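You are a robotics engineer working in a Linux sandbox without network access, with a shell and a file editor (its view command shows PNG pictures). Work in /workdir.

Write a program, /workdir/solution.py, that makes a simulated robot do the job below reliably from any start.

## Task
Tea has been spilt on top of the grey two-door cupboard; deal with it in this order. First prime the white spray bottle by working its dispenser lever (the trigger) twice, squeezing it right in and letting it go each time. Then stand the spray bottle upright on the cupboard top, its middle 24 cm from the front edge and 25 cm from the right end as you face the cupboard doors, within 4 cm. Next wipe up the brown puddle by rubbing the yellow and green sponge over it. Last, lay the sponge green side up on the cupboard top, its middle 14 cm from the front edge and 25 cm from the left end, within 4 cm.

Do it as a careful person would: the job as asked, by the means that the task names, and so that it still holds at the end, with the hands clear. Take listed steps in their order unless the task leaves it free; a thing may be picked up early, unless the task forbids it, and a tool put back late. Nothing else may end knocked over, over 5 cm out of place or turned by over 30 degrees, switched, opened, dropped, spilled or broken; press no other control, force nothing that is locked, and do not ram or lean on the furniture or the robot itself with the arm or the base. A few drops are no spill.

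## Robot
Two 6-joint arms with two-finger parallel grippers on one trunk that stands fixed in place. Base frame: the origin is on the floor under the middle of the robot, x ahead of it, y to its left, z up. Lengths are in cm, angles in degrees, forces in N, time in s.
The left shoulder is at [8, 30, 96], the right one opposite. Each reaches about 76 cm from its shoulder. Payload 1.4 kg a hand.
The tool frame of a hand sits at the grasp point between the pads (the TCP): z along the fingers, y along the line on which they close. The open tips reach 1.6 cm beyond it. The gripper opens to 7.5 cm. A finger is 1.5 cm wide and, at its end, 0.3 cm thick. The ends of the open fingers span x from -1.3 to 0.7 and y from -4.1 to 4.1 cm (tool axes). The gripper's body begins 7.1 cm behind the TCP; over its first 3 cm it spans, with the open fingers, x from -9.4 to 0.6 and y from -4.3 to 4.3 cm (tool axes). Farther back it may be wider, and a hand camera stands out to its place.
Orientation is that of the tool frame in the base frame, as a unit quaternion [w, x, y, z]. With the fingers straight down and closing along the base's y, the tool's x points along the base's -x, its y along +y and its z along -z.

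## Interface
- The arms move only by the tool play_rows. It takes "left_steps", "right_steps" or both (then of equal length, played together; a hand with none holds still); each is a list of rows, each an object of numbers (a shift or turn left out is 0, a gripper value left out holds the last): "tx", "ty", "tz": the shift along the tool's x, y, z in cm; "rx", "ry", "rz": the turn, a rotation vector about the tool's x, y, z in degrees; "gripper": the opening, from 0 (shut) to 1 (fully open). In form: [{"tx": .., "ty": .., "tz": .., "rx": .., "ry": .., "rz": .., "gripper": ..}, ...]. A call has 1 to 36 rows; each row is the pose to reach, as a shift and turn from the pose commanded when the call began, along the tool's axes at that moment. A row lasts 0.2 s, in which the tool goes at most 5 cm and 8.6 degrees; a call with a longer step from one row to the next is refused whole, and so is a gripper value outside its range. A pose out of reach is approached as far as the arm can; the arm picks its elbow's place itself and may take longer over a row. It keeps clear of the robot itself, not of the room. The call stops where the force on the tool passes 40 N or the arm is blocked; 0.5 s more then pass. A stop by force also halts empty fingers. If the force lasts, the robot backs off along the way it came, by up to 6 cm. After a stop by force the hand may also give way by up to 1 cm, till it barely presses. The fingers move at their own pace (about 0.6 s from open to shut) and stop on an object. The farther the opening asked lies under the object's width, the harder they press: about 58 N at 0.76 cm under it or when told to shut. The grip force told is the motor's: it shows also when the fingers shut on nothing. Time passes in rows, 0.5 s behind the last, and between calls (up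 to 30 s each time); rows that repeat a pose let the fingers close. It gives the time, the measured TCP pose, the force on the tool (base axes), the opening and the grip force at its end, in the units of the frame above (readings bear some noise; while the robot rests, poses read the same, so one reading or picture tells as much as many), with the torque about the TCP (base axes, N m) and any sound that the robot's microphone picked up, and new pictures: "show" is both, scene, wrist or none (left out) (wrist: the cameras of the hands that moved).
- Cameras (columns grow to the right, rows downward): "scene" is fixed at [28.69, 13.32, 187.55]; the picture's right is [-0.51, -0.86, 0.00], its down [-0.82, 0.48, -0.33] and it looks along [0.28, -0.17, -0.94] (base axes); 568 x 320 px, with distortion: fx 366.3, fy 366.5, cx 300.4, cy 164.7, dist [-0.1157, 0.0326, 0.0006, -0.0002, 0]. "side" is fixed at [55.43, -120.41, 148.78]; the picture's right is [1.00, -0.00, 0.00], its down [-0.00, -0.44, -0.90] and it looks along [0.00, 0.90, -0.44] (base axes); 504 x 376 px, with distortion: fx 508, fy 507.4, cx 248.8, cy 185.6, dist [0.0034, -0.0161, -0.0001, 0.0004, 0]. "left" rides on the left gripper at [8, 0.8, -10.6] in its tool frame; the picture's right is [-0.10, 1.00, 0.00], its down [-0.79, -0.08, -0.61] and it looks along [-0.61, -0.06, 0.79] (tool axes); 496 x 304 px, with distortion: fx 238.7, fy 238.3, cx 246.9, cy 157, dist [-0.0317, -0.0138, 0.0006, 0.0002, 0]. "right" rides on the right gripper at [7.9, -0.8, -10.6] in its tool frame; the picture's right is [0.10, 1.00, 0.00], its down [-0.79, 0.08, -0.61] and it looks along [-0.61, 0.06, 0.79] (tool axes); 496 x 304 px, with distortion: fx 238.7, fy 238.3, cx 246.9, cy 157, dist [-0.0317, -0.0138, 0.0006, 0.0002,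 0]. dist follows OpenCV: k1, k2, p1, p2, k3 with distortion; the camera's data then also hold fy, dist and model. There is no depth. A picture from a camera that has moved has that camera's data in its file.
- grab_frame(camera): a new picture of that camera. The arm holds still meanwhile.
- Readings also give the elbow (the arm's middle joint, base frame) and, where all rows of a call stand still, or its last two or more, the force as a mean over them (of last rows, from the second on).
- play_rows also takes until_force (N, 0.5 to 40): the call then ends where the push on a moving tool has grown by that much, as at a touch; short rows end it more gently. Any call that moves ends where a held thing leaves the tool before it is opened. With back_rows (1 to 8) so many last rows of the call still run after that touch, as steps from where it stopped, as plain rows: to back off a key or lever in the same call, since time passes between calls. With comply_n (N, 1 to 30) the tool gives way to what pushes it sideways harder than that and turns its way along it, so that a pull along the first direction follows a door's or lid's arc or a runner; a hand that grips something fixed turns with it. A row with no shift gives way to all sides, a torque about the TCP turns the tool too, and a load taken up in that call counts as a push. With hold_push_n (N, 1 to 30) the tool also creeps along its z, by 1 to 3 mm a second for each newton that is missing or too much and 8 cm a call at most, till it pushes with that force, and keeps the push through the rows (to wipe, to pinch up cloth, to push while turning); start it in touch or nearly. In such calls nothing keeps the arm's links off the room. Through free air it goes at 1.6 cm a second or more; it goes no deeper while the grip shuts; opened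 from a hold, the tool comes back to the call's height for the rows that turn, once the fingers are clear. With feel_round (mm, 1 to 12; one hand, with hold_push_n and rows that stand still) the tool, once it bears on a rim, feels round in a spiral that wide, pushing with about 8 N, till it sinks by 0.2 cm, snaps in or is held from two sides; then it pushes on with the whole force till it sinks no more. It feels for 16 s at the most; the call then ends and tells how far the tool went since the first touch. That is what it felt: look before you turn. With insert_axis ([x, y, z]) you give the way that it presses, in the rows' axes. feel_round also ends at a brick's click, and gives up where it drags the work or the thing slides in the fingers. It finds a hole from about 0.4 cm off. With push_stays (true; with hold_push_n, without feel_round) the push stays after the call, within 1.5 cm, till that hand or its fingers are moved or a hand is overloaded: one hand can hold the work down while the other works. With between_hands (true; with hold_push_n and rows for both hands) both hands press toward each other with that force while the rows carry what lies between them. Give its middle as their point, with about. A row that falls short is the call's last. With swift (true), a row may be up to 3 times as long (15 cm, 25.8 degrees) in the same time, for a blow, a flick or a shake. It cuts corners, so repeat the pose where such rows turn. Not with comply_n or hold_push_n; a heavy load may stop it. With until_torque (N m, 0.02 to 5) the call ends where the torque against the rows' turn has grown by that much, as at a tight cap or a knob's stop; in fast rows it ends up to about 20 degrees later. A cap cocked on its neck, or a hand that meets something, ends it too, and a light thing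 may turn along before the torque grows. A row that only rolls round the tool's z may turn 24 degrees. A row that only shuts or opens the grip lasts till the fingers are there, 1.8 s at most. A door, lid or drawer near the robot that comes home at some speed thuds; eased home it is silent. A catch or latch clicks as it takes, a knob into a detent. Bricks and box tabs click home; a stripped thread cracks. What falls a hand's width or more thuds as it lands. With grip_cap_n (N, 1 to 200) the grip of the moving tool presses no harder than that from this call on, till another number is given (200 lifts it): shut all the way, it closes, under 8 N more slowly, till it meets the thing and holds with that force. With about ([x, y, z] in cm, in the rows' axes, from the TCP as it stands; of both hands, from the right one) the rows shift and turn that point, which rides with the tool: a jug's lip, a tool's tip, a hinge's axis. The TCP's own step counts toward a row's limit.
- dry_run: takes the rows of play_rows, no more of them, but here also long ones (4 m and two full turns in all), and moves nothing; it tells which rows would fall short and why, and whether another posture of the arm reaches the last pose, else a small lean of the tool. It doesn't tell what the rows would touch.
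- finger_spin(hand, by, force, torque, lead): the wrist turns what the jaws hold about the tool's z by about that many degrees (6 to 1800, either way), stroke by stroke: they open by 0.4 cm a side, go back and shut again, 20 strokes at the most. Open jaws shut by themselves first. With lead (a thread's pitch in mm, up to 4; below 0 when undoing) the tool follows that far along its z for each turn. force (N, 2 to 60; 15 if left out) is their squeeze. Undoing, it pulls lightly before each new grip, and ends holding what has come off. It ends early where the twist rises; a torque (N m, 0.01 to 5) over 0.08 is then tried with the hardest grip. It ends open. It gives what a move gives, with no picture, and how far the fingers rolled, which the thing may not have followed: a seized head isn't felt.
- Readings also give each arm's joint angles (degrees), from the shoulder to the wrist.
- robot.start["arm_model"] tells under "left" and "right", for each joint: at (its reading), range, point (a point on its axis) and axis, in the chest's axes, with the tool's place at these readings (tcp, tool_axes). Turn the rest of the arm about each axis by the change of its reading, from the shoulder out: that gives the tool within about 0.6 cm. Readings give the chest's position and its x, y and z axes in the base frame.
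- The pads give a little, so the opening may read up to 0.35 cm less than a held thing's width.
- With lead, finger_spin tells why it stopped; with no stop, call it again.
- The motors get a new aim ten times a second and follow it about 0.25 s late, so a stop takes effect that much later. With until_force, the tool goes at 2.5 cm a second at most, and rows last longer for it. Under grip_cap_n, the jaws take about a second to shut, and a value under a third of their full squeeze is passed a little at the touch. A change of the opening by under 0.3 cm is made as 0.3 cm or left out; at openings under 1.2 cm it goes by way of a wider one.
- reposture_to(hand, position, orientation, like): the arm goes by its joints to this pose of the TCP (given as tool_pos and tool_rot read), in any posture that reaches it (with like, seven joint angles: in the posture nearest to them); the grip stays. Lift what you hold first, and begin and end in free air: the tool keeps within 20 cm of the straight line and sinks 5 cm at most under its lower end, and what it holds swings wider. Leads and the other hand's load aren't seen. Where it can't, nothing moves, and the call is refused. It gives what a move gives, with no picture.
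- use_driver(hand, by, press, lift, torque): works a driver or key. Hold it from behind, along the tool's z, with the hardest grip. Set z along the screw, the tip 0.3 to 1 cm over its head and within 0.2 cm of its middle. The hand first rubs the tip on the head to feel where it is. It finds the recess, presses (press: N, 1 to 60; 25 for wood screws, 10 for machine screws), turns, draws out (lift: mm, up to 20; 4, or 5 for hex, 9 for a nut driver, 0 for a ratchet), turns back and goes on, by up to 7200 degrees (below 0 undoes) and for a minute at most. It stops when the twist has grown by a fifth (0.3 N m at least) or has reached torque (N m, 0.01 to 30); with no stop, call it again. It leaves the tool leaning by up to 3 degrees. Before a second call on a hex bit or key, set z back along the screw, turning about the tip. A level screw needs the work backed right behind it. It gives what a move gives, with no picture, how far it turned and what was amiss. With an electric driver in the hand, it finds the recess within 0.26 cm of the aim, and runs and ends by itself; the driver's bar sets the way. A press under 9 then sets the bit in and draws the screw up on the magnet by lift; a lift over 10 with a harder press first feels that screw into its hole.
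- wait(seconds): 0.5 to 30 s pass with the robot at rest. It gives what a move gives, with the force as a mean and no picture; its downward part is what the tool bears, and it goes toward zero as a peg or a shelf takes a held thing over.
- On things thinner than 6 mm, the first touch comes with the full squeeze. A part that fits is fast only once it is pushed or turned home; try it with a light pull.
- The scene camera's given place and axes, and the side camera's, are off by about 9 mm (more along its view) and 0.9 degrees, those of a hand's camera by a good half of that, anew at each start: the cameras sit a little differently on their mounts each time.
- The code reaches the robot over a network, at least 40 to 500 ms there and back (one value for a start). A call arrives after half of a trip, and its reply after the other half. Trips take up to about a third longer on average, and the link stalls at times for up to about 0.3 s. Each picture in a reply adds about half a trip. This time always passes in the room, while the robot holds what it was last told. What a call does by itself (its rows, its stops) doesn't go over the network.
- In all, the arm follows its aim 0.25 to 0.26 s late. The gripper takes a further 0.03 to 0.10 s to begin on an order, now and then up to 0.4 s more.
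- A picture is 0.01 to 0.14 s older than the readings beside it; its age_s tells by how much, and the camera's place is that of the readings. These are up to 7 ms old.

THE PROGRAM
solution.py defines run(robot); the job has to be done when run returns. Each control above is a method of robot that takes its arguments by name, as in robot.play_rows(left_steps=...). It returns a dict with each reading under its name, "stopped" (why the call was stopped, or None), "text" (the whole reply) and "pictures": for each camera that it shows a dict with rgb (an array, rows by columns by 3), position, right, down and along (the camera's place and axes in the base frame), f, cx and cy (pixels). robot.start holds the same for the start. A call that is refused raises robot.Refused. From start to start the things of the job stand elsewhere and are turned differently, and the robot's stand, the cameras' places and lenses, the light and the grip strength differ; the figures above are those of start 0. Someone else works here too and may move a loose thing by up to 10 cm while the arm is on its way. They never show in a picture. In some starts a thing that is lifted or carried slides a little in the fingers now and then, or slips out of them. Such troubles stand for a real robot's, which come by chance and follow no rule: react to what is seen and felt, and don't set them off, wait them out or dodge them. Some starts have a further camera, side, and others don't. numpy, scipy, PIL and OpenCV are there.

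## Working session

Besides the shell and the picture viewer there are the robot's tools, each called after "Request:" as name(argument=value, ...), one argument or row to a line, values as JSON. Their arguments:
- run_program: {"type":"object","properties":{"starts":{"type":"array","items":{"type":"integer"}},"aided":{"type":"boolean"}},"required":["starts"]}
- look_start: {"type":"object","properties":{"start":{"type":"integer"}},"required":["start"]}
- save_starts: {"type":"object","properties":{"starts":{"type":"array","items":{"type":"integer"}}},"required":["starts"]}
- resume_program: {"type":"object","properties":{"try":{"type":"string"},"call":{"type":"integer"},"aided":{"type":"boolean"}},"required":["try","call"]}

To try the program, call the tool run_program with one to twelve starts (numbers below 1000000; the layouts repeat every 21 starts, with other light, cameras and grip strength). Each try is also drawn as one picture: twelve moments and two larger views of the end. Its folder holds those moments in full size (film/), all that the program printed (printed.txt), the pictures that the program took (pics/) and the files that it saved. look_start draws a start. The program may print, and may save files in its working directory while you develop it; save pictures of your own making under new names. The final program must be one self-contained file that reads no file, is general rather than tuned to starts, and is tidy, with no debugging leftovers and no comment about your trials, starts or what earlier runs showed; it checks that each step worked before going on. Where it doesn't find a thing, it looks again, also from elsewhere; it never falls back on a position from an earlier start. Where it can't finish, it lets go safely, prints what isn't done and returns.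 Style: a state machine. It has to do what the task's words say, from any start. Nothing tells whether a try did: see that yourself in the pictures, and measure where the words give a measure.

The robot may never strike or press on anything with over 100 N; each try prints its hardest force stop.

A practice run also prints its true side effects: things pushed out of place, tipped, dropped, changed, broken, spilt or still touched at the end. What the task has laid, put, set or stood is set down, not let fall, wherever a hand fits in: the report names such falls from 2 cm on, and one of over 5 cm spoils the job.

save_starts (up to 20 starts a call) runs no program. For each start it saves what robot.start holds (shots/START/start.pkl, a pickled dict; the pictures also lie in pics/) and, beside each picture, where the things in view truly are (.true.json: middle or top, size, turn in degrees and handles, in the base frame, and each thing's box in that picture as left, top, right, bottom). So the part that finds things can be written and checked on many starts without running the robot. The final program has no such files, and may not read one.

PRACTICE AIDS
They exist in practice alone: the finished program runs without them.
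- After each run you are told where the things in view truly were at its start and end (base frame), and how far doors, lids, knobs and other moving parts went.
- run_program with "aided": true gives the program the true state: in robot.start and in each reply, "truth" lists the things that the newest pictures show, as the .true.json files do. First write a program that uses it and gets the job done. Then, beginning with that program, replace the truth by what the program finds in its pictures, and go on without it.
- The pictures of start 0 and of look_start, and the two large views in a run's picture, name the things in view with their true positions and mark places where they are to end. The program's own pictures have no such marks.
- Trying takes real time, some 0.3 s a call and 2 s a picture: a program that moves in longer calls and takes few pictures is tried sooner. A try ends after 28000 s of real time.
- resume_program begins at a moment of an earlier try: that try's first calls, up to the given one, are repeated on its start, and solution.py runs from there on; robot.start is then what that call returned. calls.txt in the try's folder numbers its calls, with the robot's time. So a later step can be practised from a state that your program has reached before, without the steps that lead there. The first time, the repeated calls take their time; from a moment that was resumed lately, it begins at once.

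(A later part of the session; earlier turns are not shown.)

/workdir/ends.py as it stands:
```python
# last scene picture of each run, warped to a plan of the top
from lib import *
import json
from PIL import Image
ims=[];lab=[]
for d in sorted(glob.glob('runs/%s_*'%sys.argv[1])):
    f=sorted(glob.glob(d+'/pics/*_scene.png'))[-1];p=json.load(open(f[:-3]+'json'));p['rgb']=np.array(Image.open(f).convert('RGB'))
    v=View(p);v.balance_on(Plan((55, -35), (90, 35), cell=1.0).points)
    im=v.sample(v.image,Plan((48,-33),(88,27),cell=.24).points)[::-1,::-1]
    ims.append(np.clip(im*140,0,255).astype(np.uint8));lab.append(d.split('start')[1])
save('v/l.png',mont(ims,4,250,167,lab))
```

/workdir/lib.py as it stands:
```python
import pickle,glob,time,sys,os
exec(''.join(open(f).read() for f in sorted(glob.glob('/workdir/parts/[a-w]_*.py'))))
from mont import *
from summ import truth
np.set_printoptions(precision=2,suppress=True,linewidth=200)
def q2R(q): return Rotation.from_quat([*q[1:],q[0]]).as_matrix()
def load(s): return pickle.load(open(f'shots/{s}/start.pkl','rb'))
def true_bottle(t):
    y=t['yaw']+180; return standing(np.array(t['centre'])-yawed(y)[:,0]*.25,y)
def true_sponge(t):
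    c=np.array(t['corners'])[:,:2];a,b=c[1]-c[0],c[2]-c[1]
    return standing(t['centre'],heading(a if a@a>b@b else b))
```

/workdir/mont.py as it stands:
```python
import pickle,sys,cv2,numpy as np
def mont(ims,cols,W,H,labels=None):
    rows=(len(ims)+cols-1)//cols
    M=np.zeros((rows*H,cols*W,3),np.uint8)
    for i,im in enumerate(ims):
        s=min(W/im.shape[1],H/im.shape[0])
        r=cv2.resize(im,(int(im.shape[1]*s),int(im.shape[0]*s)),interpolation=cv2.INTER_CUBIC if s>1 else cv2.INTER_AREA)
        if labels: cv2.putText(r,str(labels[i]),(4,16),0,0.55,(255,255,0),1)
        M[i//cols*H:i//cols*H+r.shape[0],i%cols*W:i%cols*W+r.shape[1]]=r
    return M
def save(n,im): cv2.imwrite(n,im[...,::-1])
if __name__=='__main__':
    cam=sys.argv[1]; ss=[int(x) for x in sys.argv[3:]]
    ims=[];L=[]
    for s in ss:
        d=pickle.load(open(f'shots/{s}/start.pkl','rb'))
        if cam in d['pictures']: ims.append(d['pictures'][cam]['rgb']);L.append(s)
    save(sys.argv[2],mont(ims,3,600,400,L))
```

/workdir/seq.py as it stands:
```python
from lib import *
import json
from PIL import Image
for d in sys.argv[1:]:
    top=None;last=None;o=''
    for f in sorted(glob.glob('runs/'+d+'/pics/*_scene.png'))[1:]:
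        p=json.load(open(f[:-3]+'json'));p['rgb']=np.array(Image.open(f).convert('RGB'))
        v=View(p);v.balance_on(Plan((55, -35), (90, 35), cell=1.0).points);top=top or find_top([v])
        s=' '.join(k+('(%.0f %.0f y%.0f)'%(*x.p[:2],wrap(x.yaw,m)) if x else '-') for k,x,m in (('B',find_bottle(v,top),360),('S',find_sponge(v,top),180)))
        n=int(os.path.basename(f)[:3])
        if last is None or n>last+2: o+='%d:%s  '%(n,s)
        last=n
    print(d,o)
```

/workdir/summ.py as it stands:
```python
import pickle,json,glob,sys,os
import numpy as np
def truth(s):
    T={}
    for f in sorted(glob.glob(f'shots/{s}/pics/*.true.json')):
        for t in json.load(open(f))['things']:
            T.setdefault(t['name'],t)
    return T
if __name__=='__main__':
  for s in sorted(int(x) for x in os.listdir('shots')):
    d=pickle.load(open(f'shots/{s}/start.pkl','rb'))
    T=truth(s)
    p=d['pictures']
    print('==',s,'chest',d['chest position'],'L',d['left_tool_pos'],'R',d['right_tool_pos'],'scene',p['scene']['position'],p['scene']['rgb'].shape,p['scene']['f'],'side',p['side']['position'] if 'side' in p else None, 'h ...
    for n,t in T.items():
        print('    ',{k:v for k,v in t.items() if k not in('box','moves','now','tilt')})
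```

Request:
run_program(
  starts=[2100,2101,2102,2103,2104,2105,2106,2107,2108,2109,2110,2128],
  aided=false,
)

```text
start 2100: the program ran to its end; ended at 242 s after 189 calls; force stops 0; side effects: none; picture: runs/032_start2100/film.png
truly, at the start (base frame, cm): spray bottle trigger middle [62.1, 21.5, 102.5], turned to -0.0 degrees (shut 0.0, open 20.0); spray bottle middle [60.2, 18.3, 93.5], turned -121.0 degrees; supply cupboard top top [69.8, 0.0, 80.0], turned -90.0 degrees; sponge middle [60.3, -21.6, 81.6]; mug middle [78.0, -33.0, 84.7], turned 180.0 degrees; filled water bottle middle [82.8, 35.0, 91.0], turned -180.0 degrees
truly, at the end (base frame, cm): spray bottle trigger middle [76.5, -16.9, 102.5], turned to -0.0 degrees (shut 0.0, open 20.0); spray bottle middle [73.0, -15.9, 93.5], turned 165.0 degrees; supply cupboard top top [69.8, 0.0, 80.0], turned -90.0 degrees; sponge middle [64.8, 13.6, 81.6]; bottle cap middle [82.8, 35.0, 101.6], turned 180.0 degrees; mug middle [78.0, -33.0, 84.7], turned 180.0 degrees; filled water bottle middle [82.8, 35.0, 91.0], turned -180.0 degrees
truly, parts that move: spray bottle trigger turns from 0 (shut) to 20 (open) degrees: -0 at the start, -0 to 20 on the way, -0 at the end; right supply cupboard door turns from 0 (shut) to 108 (open) degrees: 0 at the start, 0 to 0 on the way, 0 at the end; left supply cupboard door turns from 0 (shut) to 108 (open) degrees: 0 at the start, 0 to 0 on the way, 0 at the end

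start 2101: the program ran to its end; ended at 279 s after 197 calls; force stops 0; side effects: none; picture: runs/032_start2101/film.png
truly, at the start (base frame, cm): spray bottle trigger middle [61.7, 13.6, 102.5], turned to -0.0 degrees (shut 0.0, open 20.0); spray bottle middle [64.9, 15.4, 93.5], turned 28.0 degrees; supply cupboard top top [74.8, 0.0, 80.0], turned -90.0 degrees; sponge middle [63.3, -24.2, 81.6]; mug middle [83.0, -33.0, 84.7], turned 180.0 degrees
truly, at the end (base frame, cm): spray bottle trigger middle [75.9, -15.1, 102.5], turned to -0.0 degrees (shut 0.0, open 20.0); spray bottle middle [79.5, -14.5, 93.5], turned 10.0 degrees; supply cupboard top top [74.8, 0.0, 80.0], turned -90.0 degrees; sponge middle [69.2, 14.6, 81.6]
truly, parts that move: spray bottle trigger turns from 0 (shut) to 20 (open) degrees: -0 at the start, -0 to 20 on the way, -0 at the end; right supply cupboard door turns from 0 (shut) to 108 (open) degrees: 0 at the start, 0 to 0 on the way, 0 at the end; left supply cupboard door turns from 0 (shut) to 108 (open) degrees: 0 at the start, 0 to 0 on the way, 0 at the end

start 2102: the program ran to its end; ended at 290 s after 205 calls; force stops 0; side effects: none; picture: runs/032_start2102/film.png
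truly, at the start (base frame, cm): spray bottle trigger middle [57.0, 10.3, 102.5], turned to -0.0 degrees (shut 0.0, open 20.0); spray bottle middle [58.8, 7.1, 93.5], turned -61.0 degrees; supply cupboard top top [69.8, -10.0, 80.0], turned -90.0 degrees; sponge middle [53.3, -26.7, 81.6]; mug middle [78.0, -43.0, 84.7], turned 180.0 degrees; filled water bottle middle [82.8, 25.0, 91.0], turned -180.0 degrees
truly, at the end (base frame, cm): spray bottle trigger middle [75.5, -20.5, 102.5], turned to -0.0 degrees (shut 0.0, open 20.0); spray bottle middle [74.6, -24.0, 93.5], turned -104.0 degrees; supply cupboard top top [69.8, -10.0, 80.0], turned -90.0 degrees; sponge middle [64.6, 3.9, 81.6]; bottle cap middle [82.8, 25.0, 101.6], turned 180.0 degrees
truly, parts that move: spray bottle trigger turns from 0 (shut) to 20 (open) degrees: -0 at the start, -0 to 20 on the way, -0 at the end; right supply cupboard door turns from 0 (shut) to 108 (open) degrees: 0 at the start, 0 to 0 on the way, 0 at the end; left supply cupboard door turns from 0 (shut) to 108 (open) degrees: 0 at the start, 0 to 0 on the way, 0 at the end

start 2103: the program ran to its end; ended at 309 s after 184 calls; force stops 0; side effects: none; picture: runs/032_start2103/film.png
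truly, at the start (base frame, cm): spray bottle trigger middle [58.3, 17.2, 102.5], turned to -0.0 degrees (shut 0.0, open 20.0); spray bottle middle [59.2, 13.6, 93.5], turned -74.0 degrees; supply cupboard top top [69.8, -5.0, 80.0], turned -90.0 degrees; sponge middle [56.6, -22.0, 81.6]; mug middle [78.0, -38.0, 84.7], turned 180.0 degrees; filled water bottle middle [82.8, 30.0, 91.0], turned -180.0 degrees
truly, at the end (base frame, cm): spray bottle trigger middle [74.1, -16.2, 102.5], turned to -0.0 degrees (shut 0.0, open 20.0); spray bottle middle [73.9, -19.9, 93.5], turned -92.0 degrees; supply cupboard top top [69.8, -5.0, 80.0], turned -90.0 degrees; sponge middle [64.6, 9.2, 81.6]; bottle cap middle [82.8, 30.0, 101.6], turned 180.0 degrees
truly, parts that move: spray bottle trigger turns from 0 (shut) to 20 (open) degrees: -0 at the start, -0 to 20 on the way, -0 at the end; right supply cupboard door turns from 0 (shut) to 108 (open) degrees: 0 at the start, 0 to 0 on the way, 0 at the end; left supply cupboard door turns from 0 (shut) to 108 (open) degrees: 0 at the start, 0 to 0 on the way, 0 at the end

start 2104: the program ran to its end; ended at 291 s after 206 calls; force stops 0; side effects: none; picture: runs/032_start2104/film.png
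truly, at the start (base frame, cm): spray bottle trigger middle [64.9, 17.5, 102.5], turned to -0.0 degrees (shut 0.0, open 20.0); spray bottle middle [62.4, 14.9, 93.5], turned -134.0 degrees; supply cupboard top top [74.8, 0.0, 80.0], turned -90.0 degrees; sponge middle [62.1, -20.2, 81.6]; mug middle [83.0, -33.0, 84.7], turned 180.0 degrees
truly, at the end (base frame, cm): spray bottle trigger middle [82.4, -13.4, 102.5], turned to -0.0 degrees (shut 0.0, open 20.0); spray bottle middle [78.8, -14.2, 93.5], turned -167.0 degrees; supply cupboard top top [74.8, 0.0, 80.0], turned -90.0 degrees; sponge middle [69.6, 14.6, 81.6]
truly, parts that move: spray bottle trigger turns from 0 (shut) to 20 (open) degrees: -0 at the start, -0 to 20 on the way, -0 at the end; right supply cupboard door turns from 0 (shut) to 108 (open) degrees: 0 at the start, 0 to 0 on the way, 0 at the end; left supply cupboard door turns from 0 (shut) to 108 (open) degrees: 0 at the start, 0 to 0 on the way, 0 at the end

start 2105: the program ran to its end; ended at 274 s after 200 calls; force stops 0; side effects: none; picture: runs/032_start2105/film.png
truly, at the start (base frame, cm): spray bottle trigger middle [54.9, 9.7, 102.5], turned to -0.0 degrees (shut 0.0, open 20.0); spray bottle middle [55.8, 6.1, 93.5], turned -76.0 degrees; supply cupboard top top [69.8, -10.0, 80.0], turned -90.0 degrees; sponge middle [59.9, -23.2, 81.6]; mug middle [78.0, -43.0, 84.7], turned 180.0 degrees; filled water bottle middle [82.8, 25.0, 91.0], turned -180.0 degrees
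truly, at the end (base frame, cm): spray bottle trigger middle [74.9, -20.9, 102.5], turned to -0.0 degrees (shut 0.0, open 20.0); spray bottle middle [74.0, -24.4, 93.5], turned -105.0 degrees; supply cupboard top top [69.8, -10.0, 80.0], turned -90.0 degrees; sponge middle [64.2, 4.1, 81.6]; bottle cap middle [82.8, 25.0, 101.6], turned 180.0 degrees
truly, parts that move: spray bottle trigger turns from 0 (shut) to 20 (open) degrees: -0 at the start, -0 to 20 on the way, -0 at the end; right supply cupboard door turns from 0 (shut) to 108 (open) degrees: 0 at the start, 0 to 0 on the way, 0 at the end; left supply cupboard door turns from 0 (shut) to 108 (open) degrees: 0 at the start, 0 to 0 on the way, 0 at the end

start 2106: the program ran to its end; ended at 250 s after 184 calls; force stops 0; side effects: none; picture: runs/032_start2106/film.png
truly, at the start (base frame, cm): spray bottle trigger middle [61.8, 11.6, 102.5], turned to -0.0 degrees (shut 0.0, open 20.0); spray bottle middle [59.3, 9.0, 93.5], turned -135.0 degrees; supply cupboard top top [69.8, -5.0, 80.0], turned -90.0 degrees; sponge middle [57.4, -28.4, 81.6]; mug middle [78.0, -38.0, 84.7], turned 180.0 degrees; filled water bottle middle [82.8, 30.0, 91.0], turned -180.0 degrees
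truly, at the end (base frame, cm): spray bottle trigger middle [79.2, -20.1, 102.5], turned to -0.0 degrees (shut 0.0, open 20.0); spray bottle middle [75.5, -20.0, 93.5], turned 178.0 degrees; supply cupboard top top [69.8, -5.0, 80.0], turned -90.0 degrees; sponge middle [64.5, 9.4, 81.6]; bottle cap middle [82.8, 30.0, 101.6], turned 180.0 degrees
truly, parts that move: spray bottle trigger turns from 0 (shut) to 20 (open) degrees: -0 at the start, -0 to 20 on the way, -0 at the end; right supply cupboard door turns from 0 (shut) to 108 (open) degrees: 0 at the start, 0 to 0 on the way, 0 at the end; left supply cupboard door turns from 0 (shut) to 108 (open) degrees: 0 at the start, 0 to 0 on the way, 0 at the end

start 2107: the program ran to its end; ended at 285 s after 198 calls; force stops 0; side effects: none; picture: runs/032_start2107/film.png
truly, at the start (base frame, cm): spray bottle trigger middle [57.9, 7.4, 102.5], turned to -0.0 degrees (shut 0.0, open 20.0); spray bottle middle [59.0, 10.9, 93.5], turned 72.0 degrees; supply cupboard top top [69.8, -5.0, 80.0], turned -90.0 degrees; sponge middle [61.1, -19.8, 81.6]; mug middle [78.0, -38.0, 84.7], turned 180.0 degrees; filled water bottle middle [82.8, 30.0, 91.0], turned -180.0 degrees
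truly, at the end (base frame, cm): spray bottle trigger middle [70.7, -20.9, 102.5], turned to -0.0 degrees (shut 0.0, open 20.0); spray bottle middle [74.4, -20.6, 93.5], turned 4.0 degrees; supply cupboard top top [69.8, -5.0, 80.0], turned -90.0 degrees; sponge middle [64.4, 10.3, 81.6]; bottle cap middle [82.8, 30.0, 101.6], turned 180.0 degrees
truly, parts that move: spray bottle trigger turns from 0 (shut) to 20 (open) degrees: -0 at the start, -0 to 20 on the way, -0 at the end; right supply cupboard door turns from 0 (shut) to 108 (open) degrees: 0 at the start, 0 to 0 on the way, 0 at the end; left supply cupboard door turns from 0 (shut) to 108 (open) degrees: 0 at the start, 0 to 0 on the way, 0 at the end

start 2108: the program ran to its end; ended at 311 s after 212 calls; force stops 0; side effects: none; picture: runs/032_start2108/film.png
truly, at the start (base frame, cm): spray bottle trigger middle [50.9, 18.1, 102.5], turned to -0.0 degrees (shut 0.0, open 20.0); spray bottle middle [54.4, 16.9, 93.5], turned -20.0 degrees; supply cupboard top top [69.8, 0.0, 80.0], turned -90.0 degrees; sponge middle [60.2, -22.3, 81.6]; mug middle [78.0, -33.0, 84.7], turned 180.0 degrees; filled water bottle middle [82.8, 35.0, 91.0], turned -180.0 degrees
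truly, at the end (base frame, cm): spray bottle trigger middle [73.4, -11.2, 102.5], turned to -0.0 degrees (shut 0.0, open 20.0); spray bottle middle [74.4, -14.7, 93.5], turned -72.0 degrees; supply cupboard top top [69.8, 0.0, 80.0], turned -90.0 degrees; sponge middle [64.7, 16.1, 81.6]; bottle cap middle [82.8, 35.0, 101.6], turned 180.0 degrees
truly, parts that move: spray bottle trigger turns from 0 (shut) to 20 (open) degrees: -0 at the start, -0 to 20 on the way, -0 at the end; right supply cupboard door turns from 0 (shut) to 108 (open) degrees: 0 at the start, 0 to 0 on the way, 0 at the end; left supply cupboard door turns from 0 (shut) to 108 (open) degrees: 0 at the start, 0 to 0 on the way, 0 at the end

start 2109: the program ran to its end; ended at 289 s after 199 calls; force stops 0; side effects: none; picture: runs/032_start2109/film.png
truly, at the start (base frame, cm): spray bottle middle [60.3, 13.3, 93.5], turned -98.0 degrees; supply cupboard top top [69.8, -5.0, 80.0], turned -90.0 degrees; sponge middle [60.1, -25.7, 81.6]; mug middle [78.0, -38.0, 84.7], turned 180.0 degrees; filled water bottle middle [82.8, 30.0, 91.0], turned -180.0 degrees
truly, at the end (base frame, cm): spray bottle trigger middle [72.8, -15.0, 102.5], turned to -0.0 degrees (shut 0.0, open 20.0); spray bottle middle [73.2, -18.6, 93.5], turned -85.0 degrees; supply cupboard top top [69.8, -5.0, 80.0], turned -90.0 degrees; sponge middle [64.2, 9.7, 81.6]; bottle cap middle [82.8, 30.0, 101.6], turned 180.0 degrees; mug middle [78.0, -38.0, 84.7], turned 180.0 degrees
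truly, parts that move: spray bottle trigger turns from 0 (shut) to 20 (open) degrees: -0 at the start, -0 to 20 on the way, -0 at the end; right supply cupboard door turns from 0 (shut) to 108 (open) degrees: 0 at the start, 0 to 0 on the way, 0 at the end; left supply cupboard door turns from 0 (shut) to 108 (open) degrees: 0 at the start, 0 to 0 on the way, 0 at the end

start 2110: the program ran to its end; ended at 282 s after 177 calls; force stops 0; side effects: none; picture: runs/032_start2110/film.png
truly, at the start (base frame, cm): spray bottle trigger middle [60.3, 21.2, 102.5], turned to -0.0 degrees (shut 0.0, open 20.0); spray bottle middle [60.2, 17.5, 93.5], turned -91.0 degrees; supply cupboard top top [69.8, 0.0, 80.0], turned -90.0 degrees; sponge middle [56.8, -24.6, 81.6]; mug middle [78.0, -33.0, 84.7], turned 180.0 degrees; filled water bottle middle [82.8, 35.0, 91.0], turned -180.0 degrees
truly, at the end (base frame, cm): spray bottle trigger middle [77.6, -13.2, 102.5], turned to -0.0 degrees (shut 0.0, open 20.0); spray bottle middle [74.5, -15.0, 93.5], turned -150.0 degrees; supply cupboard top top [69.8, 0.0, 80.0], turned -90.0 degrees; sponge middle [64.4, 14.4, 81.6]; bottle cap middle [82.8, 35.0, 101.6], turned 180.0 degrees; mug middle [78.0, -33.0, 84.7], turned 180.0 degrees
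truly, parts that move: spray bottle trigger turns from 0 (shut) to 20 (open) degrees: -0 at the start, -0 to 20 on the way, -0 at the end; right supply cupboard door turns from 0 (shut) to 108 (open) degrees: 0 at the start, 0 to 0 on the way, 0 at the end; left supply cupboard door turns from 0 (shut) to 108 (open) degrees: 0 at the start, 0 to 0 on the way, 0 at the end

start 2128: the program ran to its end; ended at 316 s after 204 calls; force stops 0; side effects: none; picture: runs/032_start2128/film.png
truly, at the start (base frame, cm): spray bottle trigger middle [57.9, 7.4, 102.5], turned to -0.0 degrees (shut 0.0, open 20.0); spray bottle middle [59.0, 10.9, 93.5], turned 72.0 degrees; supply cupboard top top [69.8, -5.0, 80.0], turned -90.0 degrees; sponge middle [61.1, -19.8, 81.6]; mug middle [78.0, -38.0, 84.7], turned 180.0 degrees; filled water bottle middle [82.8, 30.0, 91.0], turned -180.0 degrees
truly, at the end (base frame, cm): spray bottle trigger middle [70.6, -20.3, 102.5], turned to -0.0 degrees (shut 0.0, open 20.0); spray bottle middle [74.2, -20.2, 93.5], turned 1.0 degrees; supply cupboard top top [69.8, -5.0, 80.0], turned -90.0 degrees; sponge middle [64.3, 10.0, 81.6]; bottle cap middle [82.8, 30.0, 101.6], turned 180.0 degrees
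truly, parts that move: spray bottle trigger turns from 0 (shut) to 20 (open) degrees: -0 at the start, -0 to 20 on the way, -0 at the end; right supply cupboard door turns from 0 (shut) to 108 (open) degrees: 0 at the start, 0 to 0 on the way, 0 at the end; left supply cupboard door turns from 0 (shut) to 108 (open) degrees: 0 at the start, 0 to 0 on the way, 0 at the end
```

Request:
run_program(
  starts=[2111,2112,2113,2114,2115,2116,2117,2118,2119,2120,2140,2149],
  aided=false,
)

```text
start 2111: the program ran to its end; ended at 266 s after 200 calls; force stops 0; side effects: none; picture: runs/033_start2111/film.png
truly, at the start (base frame, cm): spray bottle trigger middle [65.5, 10.1, 102.5], turned to -0.0 degrees (shut 0.0, open 20.0); spray bottle middle [63.4, 13.1, 93.5], turned 124.0 degrees; supply cupboard top top [69.8, 0.0, 80.0], turned -90.0 degrees; sponge middle [58.4, -26.0, 81.6]; mug middle [78.0, -33.0, 84.7], turned 180.0 degrees; filled water bottle middle [82.8, 35.0, 91.0], turned -180.0 degrees
truly, at the end (base frame, cm): spray bottle trigger middle [74.5, -19.7, 102.5], turned to -0.0 degrees (shut 0.0, open 20.0); spray bottle middle [74.5, -16.0, 93.5], turned 90.0 degrees; supply cupboard top top [69.8, 0.0, 80.0], turned -90.0 degrees; sponge middle [64.0, 13.7, 81.6]; bottle cap middle [82.8, 35.0, 101.6], turned 180.0 degrees; filled water bottle middle [82.8, 35.0, 91.0], turned -180.0 degrees
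truly, parts that move: spray bottle trigger turns from 0 (shut) to 20 (open) degrees: -0 at the start, -0 to 20 on the way, -0 at the end; right supply cupboard door turns from 0 (shut) to 108 (open) degrees: 0 at the start, 0 to 0 on the way, 0 at the end; left supply cupboard door turns from 0 (shut) to 108 (open) degrees: 0 at the start, 0 to 0 on the way, 0 at the end

start 2112: the program ran to its end; ended at 282 s after 198 calls; force stops 0; side effects: none; picture: runs/033_start2112/film.png
truly, at the start (base frame, cm): spray bottle trigger middle [63.5, 11.1, 102.5], turned to -0.0 degrees (shut 0.0, open 20.0); spray bottle middle [60.5, 8.9, 93.5], turned -145.0 degrees; supply cupboard top top [69.8, -5.0, 80.0], turned -90.0 degrees; sponge middle [59.3, -24.0, 81.6]; mug middle [78.0, -38.0, 84.7], turned 180.0 degrees; filled water bottle middle [82.8, 30.0, 91.0], turned -180.0 degrees
truly, at the end (base frame, cm): spray bottle trigger middle [79.4, -19.0, 102.5], turned to -0.0 degrees (shut 0.0, open 20.0); spray bottle middle [75.9, -20.0, 93.5], turned -165.0 degrees; supply cupboard top top [69.8, -5.0, 80.0], turned -90.0 degrees; sponge middle [64.9, 9.2, 81.6]; bottle cap middle [82.8, 30.0, 101.6], turned 180.0 degrees
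truly, parts that move: spray bottle trigger turns from 0 (shut) to 20 (open) degrees: -0 at the start, -0 to 20 on the way, -0 at the end; right supply cupboard door turns from 0 (shut) to 108 (open) degrees: 0 at the start, 0 to 0 on the way, 0 at the end; left supply cupboard door turns from 0 (shut) to 108 (open) degrees: 0 at the start, 0 to 0 on the way, 0 at the end

start 2113: the program ran to its end; ended at 275 s after 195 calls; force stops 0; side effects: none; picture: runs/033_start2113/film.png
truly, at the start (base frame, cm): spray bottle trigger middle [58.0, 3.6, 102.5], turned to -0.0 degrees (shut 0.0, open 20.0); spray bottle middle [54.4, 2.9, 93.5], turned -169.0 degrees; supply cupboard top top [69.8, -10.0, 80.0], turned -90.0 degrees; sponge middle [58.1, -37.9, 81.6]; mug middle [78.0, -43.0, 84.7], turned 180.0 degrees; filled water bottle middle [82.8, 25.0, 91.0], turned -180.0 degrees
truly, at the end (base frame, cm): spray bottle trigger middle [78.4, -24.2, 102.5], turned to -0.0 degrees (shut 0.0, open 20.0); spray bottle middle [74.7, -24.4, 93.5], turned -177.0 degrees; supply cupboard top top [69.8, -10.0, 80.0], turned -90.0 degrees; sponge middle [64.3, 3.9, 81.6]; bottle cap middle [82.8, 25.0, 101.6], turned 180.0 degrees; mug middle [78.0, -43.0, 84.7], turned 180.0 degrees
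truly, parts that move: spray bottle trigger turns from 0 (shut) to 20 (open) degrees: -0 at the start, -0 to 20 on the way, -0 at the end; right supply cupboard door turns from 0 (shut) to 108 (open) degrees: 0 at the start, 0 to 0 on the way, 0 at the end; left supply cupboard door turns from 0 (shut) to 108 (open) degrees: 0 at the start, 0 to 0 on the way, 0 at the end

start 2114: the program ran to its end; ended at 356 s after 252 calls; force stops 0; side effects: none; picture: runs/033_start2114/film.png
truly, at the start (base frame, cm): spray bottle trigger middle [58.9, 17.6, 102.5], turned to -0.0 degrees (shut 0.0, open 20.0); spray bottle middle [55.2, 17.1, 93.5], turned -173.0 degrees; supply cupboard top top [69.8, 0.0, 80.0], turned -90.0 degrees; sponge middle [57.1, -14.8, 81.6]; mug middle [78.0, -33.0, 84.7], turned 180.0 degrees; filled water bottle middle [82.8, 35.0, 91.0], turned -180.0 degrees
truly, at the end (base frame, cm): spray bottle trigger middle [74.3, -18.8, 102.5], turned to -0.0 degrees (shut 0.0, open 20.0); spray bottle middle [73.6, -15.2, 93.5], turned 101.0 degrees; supply cupboard top top [69.8, 0.0, 80.0], turned -90.0 degrees; sponge middle [64.2, 14.2, 81.6]; bottle cap middle [82.8, 35.0, 101.6], turned 180.0 degrees; mug middle [78.0, -33.0, 84.7], turned 180.0 degrees
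truly, parts that move: spray bottle trigger turns from 0 (shut) to 20 (open) degrees: -0 at the start, -0 to 20 on the way, -0 at the end; right supply cupboard door turns from 0 (shut) to 108 (open) degrees: 0 at the start, 0 to 0 on the way, 0 at the end; left supply cupboard door turns from 0 (shut) to 108 (open) degrees: 0 at the start, 0 to 0 on the way, 0 at the end

start 2115: the program ran to its end; ended at 243 s after 192 calls; force stops 0; side effects: none; picture: runs/033_start2115/film.png
truly, at the start (base frame, cm): spray bottle trigger middle [64.1, 16.9, 102.5], turned to -0.0 degrees (shut 0.0, open 20.0); spray bottle middle [60.7, 15.5, 93.5], turned -157.0 degrees; supply cupboard top top [69.8, 0.0, 80.0], turned -90.0 degrees; sponge middle [64.3, -27.2, 81.6]; mug middle [78.0, -33.0, 84.7], turned 180.0 degrees; filled water bottle middle [82.8, 35.0, 91.0], turned -180.0 degrees
truly, at the end (base frame, cm): spray bottle trigger middle [78.0, -15.4, 102.5], turned to -0.0 degrees (shut 0.0, open 20.0); spray bottle middle [74.3, -15.5, 93.5], turned -180.0 degrees; supply cupboard top top [69.8, 0.0, 80.0], turned -90.0 degrees; sponge middle [64.1, 13.7, 81.6]; bottle cap middle [82.8, 35.0, 101.6], turned 180.0 degrees; filled water bottle middle [82.8, 35.0, 91.0], turned -180.0 degrees
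truly, parts that move: spray bottle trigger turns from 0 (shut) to 20 (open) degrees: -0 at the start, -0 to 20 on the way, -0 at the end; right supply cupboard door turns from 0 (shut) to 108 (open) degrees: 0 at the start, 0 to 0 on the way, 0 at the end; left supply cupboard door turns from 0 (shut) to 108 (open) degrees: 0 at the start, 0 to 0 on the way, 0 at the end

start 2116: the program ran to its end; ended at 276 s after 203 calls; force stops 0; side effects: none; picture: runs/033_start2116/film.png
truly, at the start (base frame, cm): spray bottle trigger middle [55.0, 11.2, 102.5], turned to -0.0 degrees (shut 0.0, open 20.0); spray bottle middle [57.2, 8.2, 93.5], turned -54.0 degrees; supply cupboard top top [69.8, -10.0, 80.0], turned -90.0 degrees; sponge middle [57.6, -32.4, 81.6]; mug middle [78.0, -43.0, 84.7], turned 180.0 degrees; filled water bottle middle [82.8, 25.0, 91.0], turned -180.0 degrees
truly, at the end (base frame, cm): spray bottle trigger middle [74.5, -20.8, 102.5], turned to -0.0 degrees (shut 0.0, open 20.0); spray bottle middle [74.5, -24.5, 93.5], turned -90.0 degrees; supply cupboard top top [69.8, -10.0, 80.0], turned -90.0 degrees; sponge middle [64.3, 4.9, 81.6]; bottle cap middle [82.8, 25.0, 101.6], turned 180.0 degrees; mug middle [78.0, -43.0, 84.7], turned 180.0 degrees
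truly, parts that move: spray bottle trigger turns from 0 (shut) to 20 (open) degrees: -0 at the start, -0 to 20 on the way, -0 at the end; right supply cupboard door turns from 0 (shut) to 108 (open) degrees: 0 at the start, 0 to 0 on the way, 0 at the end; left supply cupboard door turns from 0 (shut) to 108 (open) degrees: 0 at the start, 0 to 0 on the way, 0 at the end

start 2117: the program ran to its end; ended at 271 s after 198 calls; force stops 0; side effects: none; picture: runs/033_start2117/film.png
truly, at the start (base frame, cm): spray bottle trigger middle [64.6, 9.8, 102.5], turned to -0.0 degrees (shut 0.0, open 20.0); spray bottle middle [60.9, 9.1, 93.5], turned -170.0 degrees; supply cupboard top top [74.8, -5.0, 80.0], turned -90.0 degrees; sponge middle [63.1, -25.9, 81.6]
truly, at the end (base frame, cm): spray bottle trigger middle [82.9, -18.6, 102.5], turned to -0.0 degrees (shut 0.0, open 20.0); spray bottle middle [79.3, -19.3, 93.5], turned -169.0 degrees; supply cupboard top top [74.8, -5.0, 80.0], turned -90.0 degrees; sponge middle [69.2, 9.5, 81.6]
truly, parts that move: spray bottle trigger turns from 0 (shut) to 20 (open) degrees: -0 at the start, -0 to 20 on the way, -0 at the end; right supply cupboard door turns from 0 (shut) to 108 (open) degrees: 0 at the start, 0 to 0 on the way, 0 at the end; left supply cupboard door turns from 0 (shut) to 108 (open) degrees: 0 at the start, 0 to 0 on the way, 0 at the end

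start 2118: the program ran to its end; ended at 297 s after 191 calls; force stops 0; side effects: none; picture: runs/033_start2118/film.png
truly, at the start (base frame, cm): spray bottle trigger middle [60.4, 9.9, 102.5], turned to -0.0 degrees (shut 0.0, open 20.0); spray bottle middle [60.1, 13.6, 93.5], turned 95.0 degrees; supply cupboard top top [74.8, 0.0, 80.0], turned -90.0 degrees; sponge middle [61.6, -21.6, 81.6]; mug middle [83.0, -33.0, 84.7], turned 180.0 degrees
truly, at the end (base frame, cm): spray bottle trigger middle [80.5, -17.9, 102.5], turned to -0.0 degrees (shut 0.0, open 20.0); spray bottle middle [79.6, -14.3, 93.5], turned 104.0 degrees; supply cupboard top top [74.8, 0.0, 80.0], turned -90.0 degrees; sponge middle [69.0, 15.0, 81.6]
truly, parts that move: spray bottle trigger turns from 0 (shut) to 20 (open) degrees: -0 at the start, -0 to 20 on the way, -0 at the end; right supply cupboard door turns from 0 (shut) to 108 (open) degrees: 0 at the start, 0 to 0 on the way, 0 at the end; left supply cupboard door turns from 0 (shut) to 108 (open) degrees: 0 at the start, 0 to 0 on the way, 0 at the end

start 2119: the program ran to its end; ended at 328 s after 214 calls; force stops 0; side effects: none; picture: runs/033_start2119/film.png
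truly, at the start (base frame, cm): spray bottle trigger middle [65.5, 3.1, 102.5], turned to -0.0 degrees (shut 0.0, open 20.0); spray bottle middle [63.2, 5.9, 93.5], turned 130.0 degrees; supply cupboard top top [74.8, -10.0, 80.0], turned -90.0 degrees; sponge middle [63.4, -33.3, 81.6]
truly, at the end (base frame, cm): spray bottle trigger middle [81.1, -28.4, 102.5], turned to -0.0 degrees (shut 0.0, open 20.0); spray bottle middle [80.2, -24.9, 93.5], turned 104.0 degrees; supply cupboard top top [74.8, -10.0, 80.0], turned -90.0 degrees; sponge middle [67.9, 4.3, 81.6]
truly, parts that move: spray bottle trigger turns from 0 (shut) to 20 (open) degrees: -0 at the start, -0 to 20 on the way, -0 at the end; right supply cupboard door turns from 0 (shut) to 108 (open) degrees: 0 at the start, 0 to 0 on the way, 0 at the end; left supply cupboard door turns from 0 (shut) to 108 (open) degrees: 0 at the start, 0 to 0 on the way, 0 at the end

start 2120: the program ran to its end; ended at 268 s after 200 calls; force stops 0; side effects: none; picture: runs/033_start2120/film.png
truly, at the start (base frame, cm): spray bottle trigger middle [58.0, 20.7, 102.5], turned to -0.0 degrees (shut 0.0, open 20.0); spray bottle middle [59.5, 17.3, 93.5], turned -66.0 degrees; supply cupboard top top [74.8, 0.0, 80.0], turned -90.0 degrees; sponge middle [58.3, -25.9, 81.6]; mug middle [83.0, -33.0, 84.7], turned 180.0 degrees
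truly, at the end (base frame, cm): spray bottle trigger middle [80.3, -10.9, 102.5], turned to -0.0 degrees (shut 0.0, open 20.0); spray bottle middle [79.4, -14.5, 93.5], turned -104.0 degrees; supply cupboard top top [74.8, 0.0, 80.0], turned -90.0 degrees; sponge middle [68.9, 14.4, 81.6]
truly, parts that move: spray bottle trigger turns from 0 (shut) to 20 (open) degrees: -0 at the start, -0 to 20 on the way, -0 at the end; right supply cupboard door turns from 0 (shut) to 108 (open) degrees: 0 at the start, 0 to 0 on the way, 0 at the end; left supply cupboard door turns from 0 (shut) to 108 (open) degrees: 0 at the start, 0 to 0 on the way, 0 at the end

start 2140: the program ran to its end; ended at 286 s after 220 calls; force stops 0; side effects: none; picture: runs/033_start2140/film.png
truly, at the start (base frame, cm): spray bottle trigger middle [65.5, 3.1, 102.5], turned to -0.0 degrees (shut 0.0, open 20.0); spray bottle middle [63.2, 5.9, 93.5], turned 130.0 degrees; supply cupboard top top [74.8, -10.0, 80.0], turned -90.0 degrees; sponge middle [63.4, -33.3, 81.6]
truly, at the end (base frame, cm): spray bottle trigger middle [80.7, -28.6, 102.5], turned to -0.0 degrees (shut 0.0, open 20.0); spray bottle middle [79.8, -25.1, 93.5], turned 104.0 degrees; supply cupboard top top [74.8, -10.0, 80.0], turned -90.0 degrees; sponge middle [69.4, 4.4, 81.6]
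truly, parts that move: spray bottle trigger turns from 0 (shut) to 20 (open) degrees: -0 at the start, -0 to 20 on the way, -0 at the end; right supply cupboard door turns from 0 (shut) to 108 (open) degrees: 0 at the start, 0 to 0 on the way, 0 at the end; left supply cupboard door turns from 0 (shut) to 108 (open) degrees: 0 at the start, 0 to 0 on the way, 0 at the end

start 2149: the program ran to its end; ended at 273 s after 198 calls; force stops 0; side effects: none; picture: runs/033_start2149/film.png
truly, at the start (base frame, cm): spray bottle trigger middle [57.9, 7.4, 102.5], turned to -0.0 degrees (shut 0.0, open 20.0); spray bottle middle [59.0, 10.9, 93.5], turned 72.0 degrees; supply cupboard top top [69.8, -5.0, 80.0], turned -90.0 degrees; sponge middle [61.1, -19.8, 81.6]; mug middle [78.0, -38.0, 84.7], turned 180.0 degrees; filled water bottle middle [82.8, 30.0, 91.0], turned -180.0 degrees
truly, at the end (base frame, cm): spray bottle trigger middle [70.9, -19.7, 102.5], turned to -0.0 degrees (shut 0.0, open 20.0); spray bottle middle [74.6, -19.6, 93.5], turned 2.0 degrees; supply cupboard top top [69.8, -5.0, 80.0], turned -90.0 degrees; sponge middle [64.5, 10.2, 81.6]; bottle cap middle [82.8, 30.0, 101.6], turned 180.0 degrees
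truly, parts that move: spray bottle trigger turns from 0 (shut) to 20 (open) degrees: -0 at the start, -0 to 20 on the way, -0 at the end; right supply cupboard door turns from 0 (shut) to 108 (open) degrees: 0 at the start, 0 to 0 on the way, 0 at the end; third stapler arm turns from 0 (shut) to 9 (open) degrees: -0 at the start, -0 to -0 on the way, -0 at the end; left supply cupboard door turns from 0 (shut) to 108 (open) degrees: 0 at the start, 0 to 0 on the way, 0 at the end
```

```bash
cd /workdir && cp solution.py final_033.py; python ends.py 032; cp v/l.png v/a.png; python ends.py 033; cp v/l.png v/b.png; wc -c runs/03[23]_*/printed.txt | tail -1; (python seq.py $(cd runs; ls -d 032_*) > o1.txt &  python seq.py $(cd runs; ls -d 033_*) > o2.txt; wait); cat o1.txt o2.txt | python -c "
import sys,re
for l in sys.stdin:
    o=l.split()[0]
    for k in 'BS':
        last=None;o+='  '+k
        for m in re.findall(k+r'\((\S+) (\S+) y(\S+)\)',l):
            v=list(map(int,m))
            if last is None or abs(v[0]-last[0])+abs(v[1]-last[1])>2 or 20<abs(v[2]-last[2])%180<160: o+=' (%d %d y%d)'%tuple(v);last=v
    print(o)"
```

```text
0 total
032_start2100  B (58 17 y56) (71 -17 y-15)  S (58 -23 y-10) (56 -2 y2) (63 12 y-17)
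032_start2101  B (65 13 y-153) (80 -16 y-168)  S (64 -26 y-29) (64 -2 y-1) (70 12 y-14)
032_start2102  B (60 7 y118) (75 -24 y78)  S (54 -25 y90) (58 -26 y14) (60 3 y-3) (61 1 y-90) (66 5 y-29)
032_start2103  B (58 13 y104) (72 -20 y86)  S (54 -22 y27) (56 -1 y-4) (63 9 y-16)
032_start2104  B (61 15 y46) (77 -14 y26)  S (61 -20 y75) (65 -22 y10) (63 1 y-4) (68 15 y-13)
032_start2105  B (53 9 y100) (70 -21 y76)  S (56 -20 y-8) (56 1 y-2) (61 7 y-31)
032_start2106  B (58 9 y45) (74 -20 y-1)  S (56 -28 y71) (58 -1 y0) (63 10 y-15)
032_start2107  B (59 10 y-107) (75 -21 y-175)  S (61 -21 y-79) (58 -22 y-21) (59 -1 y-1) (65 9 y-19)
032_start2108  B (54 16 y163) (73 -17 y102)  S (59 -24 y67) (58 0 y-6) (64 15 y-17)
032_start2109  B (60 12 y80) (72 -20 y93)  S (59 -27 y81) (63 -28 y8) (58 -2 y-1) (64 9 y-18)
032_start2110  B (60 17 y85) (74 -14 y26)  S (57 -25 y37) (59 -1 y-1) (65 14 y-18)
032_start2128  B (58 11 y-109) (73 -20 y-178)  S (60 -20 y-79) (56 -20 y38) (57 -1 y-1) (63 10 y-19)
033_start2111  B (62 14 y-49) (73 -16 y-85)  S (57 -26 y-59) (57 1 y-1) (62 14 y-13)
033_start2112  B (59 8 y33) (74 -21 y15)  S (58 -25 y5) (57 -2 y0) (64 8 y-13)
033_start2113  B (51 3 y11) (72 -24 y3)  S (56 -38 y26) (55 1 y-2) (61 4 y-30)
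033_start2114  B (53 18 y8) (57 18 y-40) (73 -14 y-75)  S (56 -14 y36) (58 -13 y45) (57 1 y4) (63 16 y-14)
033_start2115  B (61 14 y23) (75 -16 y0)  S (65 -29 y10) (60 -2 y-3) (65 12 y-16)
033_start2116  B (59 9 y125) (76 -24 y88)  S (59 -32 y64) (60 2 y1) (66 5 y-33)
033_start2117  B (59 10 y10) (77 -18 y11)  S (61 -25 y9) (61 5 y-1) (67 11 y-19)
033_start2118  B (59 14 y-83) (78 -13 y-74)  S (61 -21 y-50) (62 1 y-1) (68 15 y-16)
033_start2119  B (64 6 y-47) (81 -24 y-75)  S (65 -33 y84) (69 -34 y11) (65 1 y2) (69 5 y-30)
033_start2120  B (58 17 y112) (78 -15 y74)  S (57 -26 y90) (61 -28 y21) (62 -1 y0) (67 14 y-15)
033_start2140  B (64 5 y-49) (80 -26 y-76)  S (64 -34 y84) (68 -36 y11) (70 -35 y85) (65 -1 y1) (71 3 y-15)
033_start2149  B (58 12 y-106) (74 -18 y-177)  S (60 -19 y-78) (56 -19 y41) (57 0 y-1) (63 11 y-18)
```

View /workdir/v/a.png

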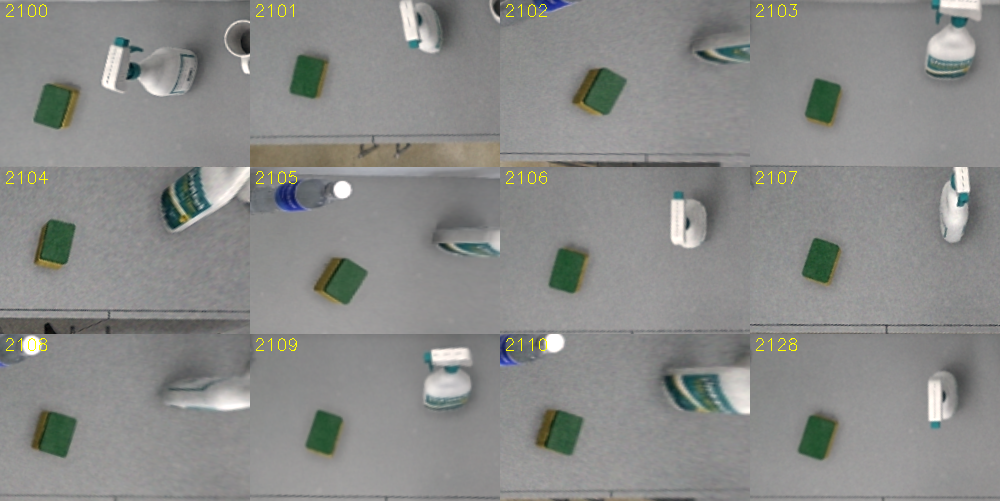

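View /workdir/v/b.png

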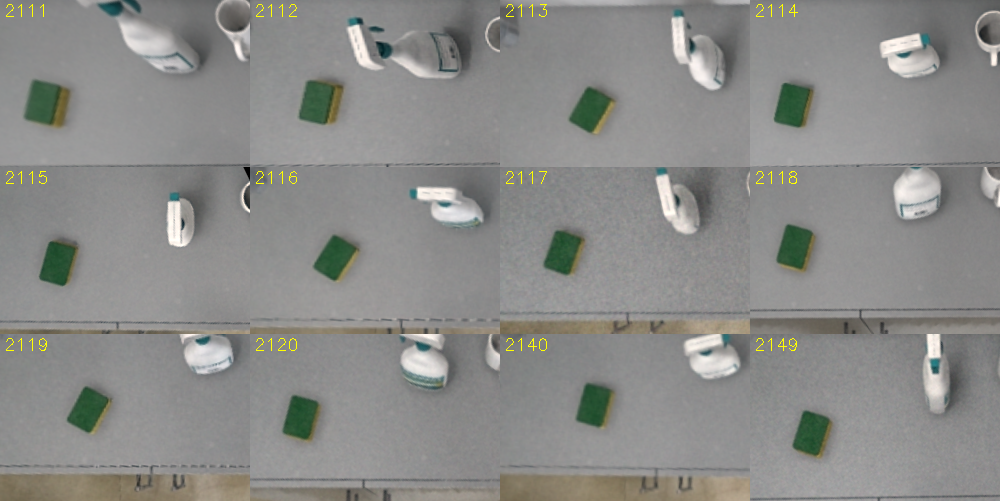

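```bash
cd /workdir && python - <<'E'
import numpy as np
R="""2100 69.8 0 73.0 -15.9 64.8 13.6;2101 74.8 0 79.5 -14.5 69.2 14.6;2102 69.8 -10 74.6 -24.0 64.6 3.9;2103 69.8 -5 73.9 -19.9 64.6 9.2;2104 74.8 0 78.8 -14.2 69.6 14.6;2105 69.8 -10 74.0 -24.4 64.2 4.1;2106 69.8 -5 75.5 -20 64.5 9.4;2107 69.8 -5 74.4 -20.6 64.4 10.3;2108 69.8 0 74.4 -14.7 64.7 16.1;2109 69.8 -5 73.2 -18.6 64.2 9.7;2110 69.8 0 74.5 -15 64.4 14.4;2128 69.8 -5 74.2 -20.2 64.3 10;2111 69.8 0 74.5 -16 64 13.7;2112 69.8 -5 75.9 -20 64.9 9.2;2113 69.8 -10 74.7 -24.4 64.3 3.9;2114 69.8 0 73.6 -15.2 64.2 14.2;2115 69.8 0 74.3 -15.5 64.1 13.7;2116 69.8 -10 74.5 -24.5 64.3 4.9;2117 74.8 -5 79.3 -19.3 69.2 9.5;2118 74.8 0 79.6 -14.3 69 15;2119 74.8 -10 80.2 -24.9 67.9 4.3;2120 74.8 0 79.4 -14.5 68.9 14.4;2140 74.8 -10 79.8 -25.1 69.4 4.4;2149 69.8 -5 74.6 -19.6 64.5 10.2"""
A=np.array([r.split() for r in R.split(';')],float)
print(len(A),np.linalg.norm(A[:,1:3]+[4,-15]-A[:,3:5],axis=1).max(),np.linalg.norm(A[:,1:3]+[-6,15]-A[:,5:7],axis=1).max())
import re,glob
from lib import *
from PIL import Image
T={l.split()[0]:l for l in open('o1.txt').readlines()+open('o2.txt').readlines()}
ims=[];lab=[]
for d,key in (('032_start2102','S(61 1 y-90)'),('033_start2114','S(58 -13 y45)'),('033_start2140','S(70 -35 y85)')):
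    E=re.findall(r'(\d+):(B.*?)  ',T[d]);i=next(i for i,e in enumerate(E) if key in e[1])
    print(d,E[i-1:i+2])
    for n,_ in E[i-1:i+2]:
        ims.append(np.array(Image.open('runs/%s/pics/%03d_scene.png'%(d,int(n))).convert('RGB')));lab.append(d[-4:]+' '+n)
save('v/a.png',mont(ims,3,500,282,lab))
E
cmp solution.py runs/033_start2149/solution.py && echo "solution.py is the tested build"
```

```text
24 2.1000000000000085 1.7204650534085255
032_start2102 [('187', 'B(75 -24 y78) S(60 3 y-3)'), ('212', 'B(75 -24 y78) S(61 1 y-90)'), ('237', 'B(75 -24 y78) S(66 5 y-29)')]
033_start2114 [('173', 'B(72 -14 y-75) S(57 -14 y35)'), ('187', 'B(73 -14 y-75) S(58 -13 y45)'), ('241', 'B(72 -14 y-75) S(57 1 y4)')]
033_start2140 [('128', 'B(80 -25 y-76) S(68 -36 y11)'), ('142', 'B(80 -25 y-75) S(70 -35 y85)'), ('204', 'B(80 -25 y-76) S(65 -1 y1)')]
solution.py is the tested build
```

View /workdir/v/a.png

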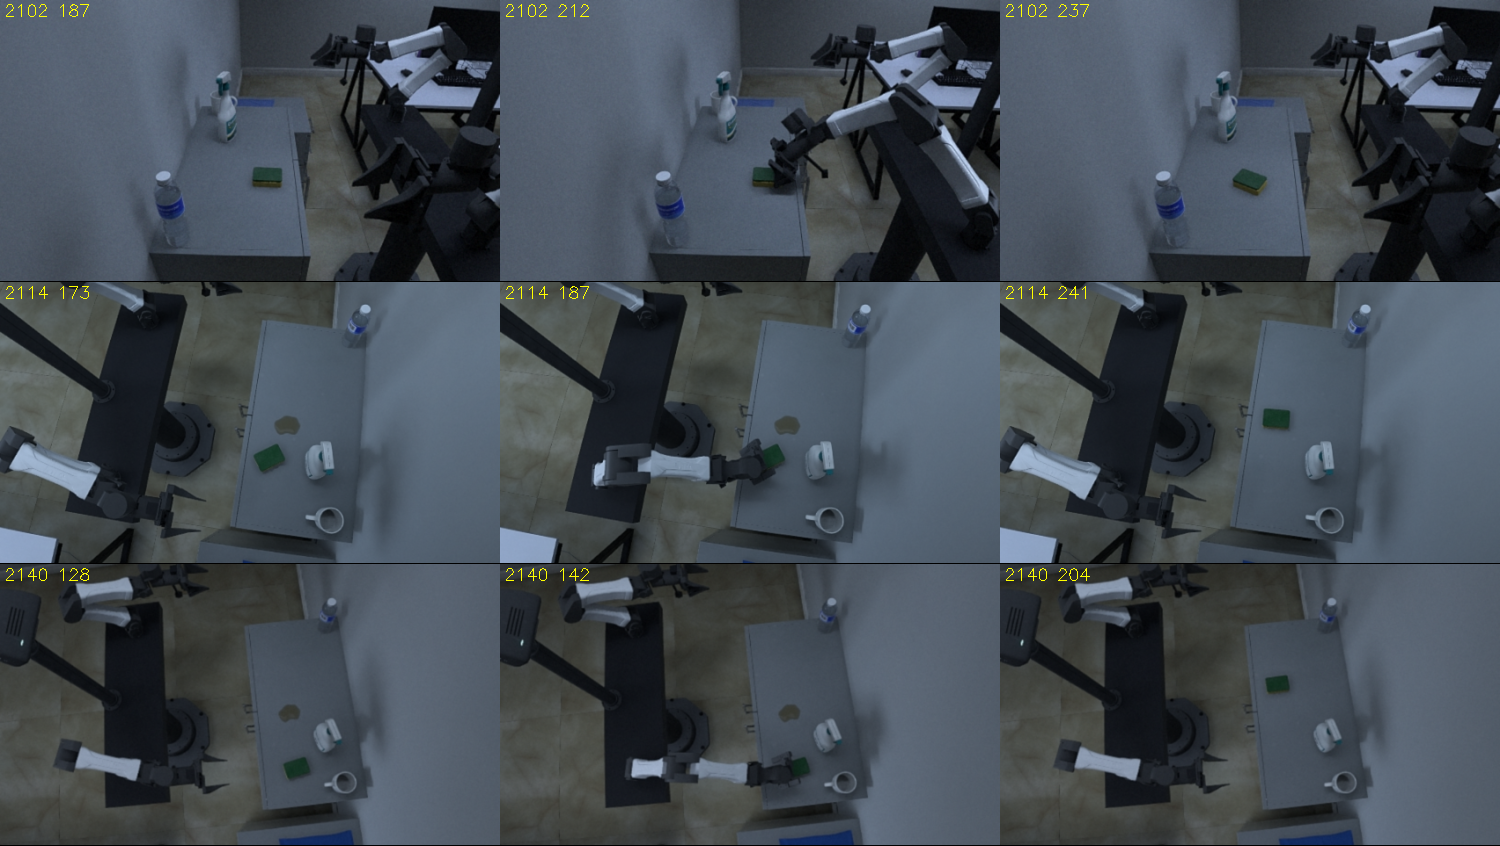

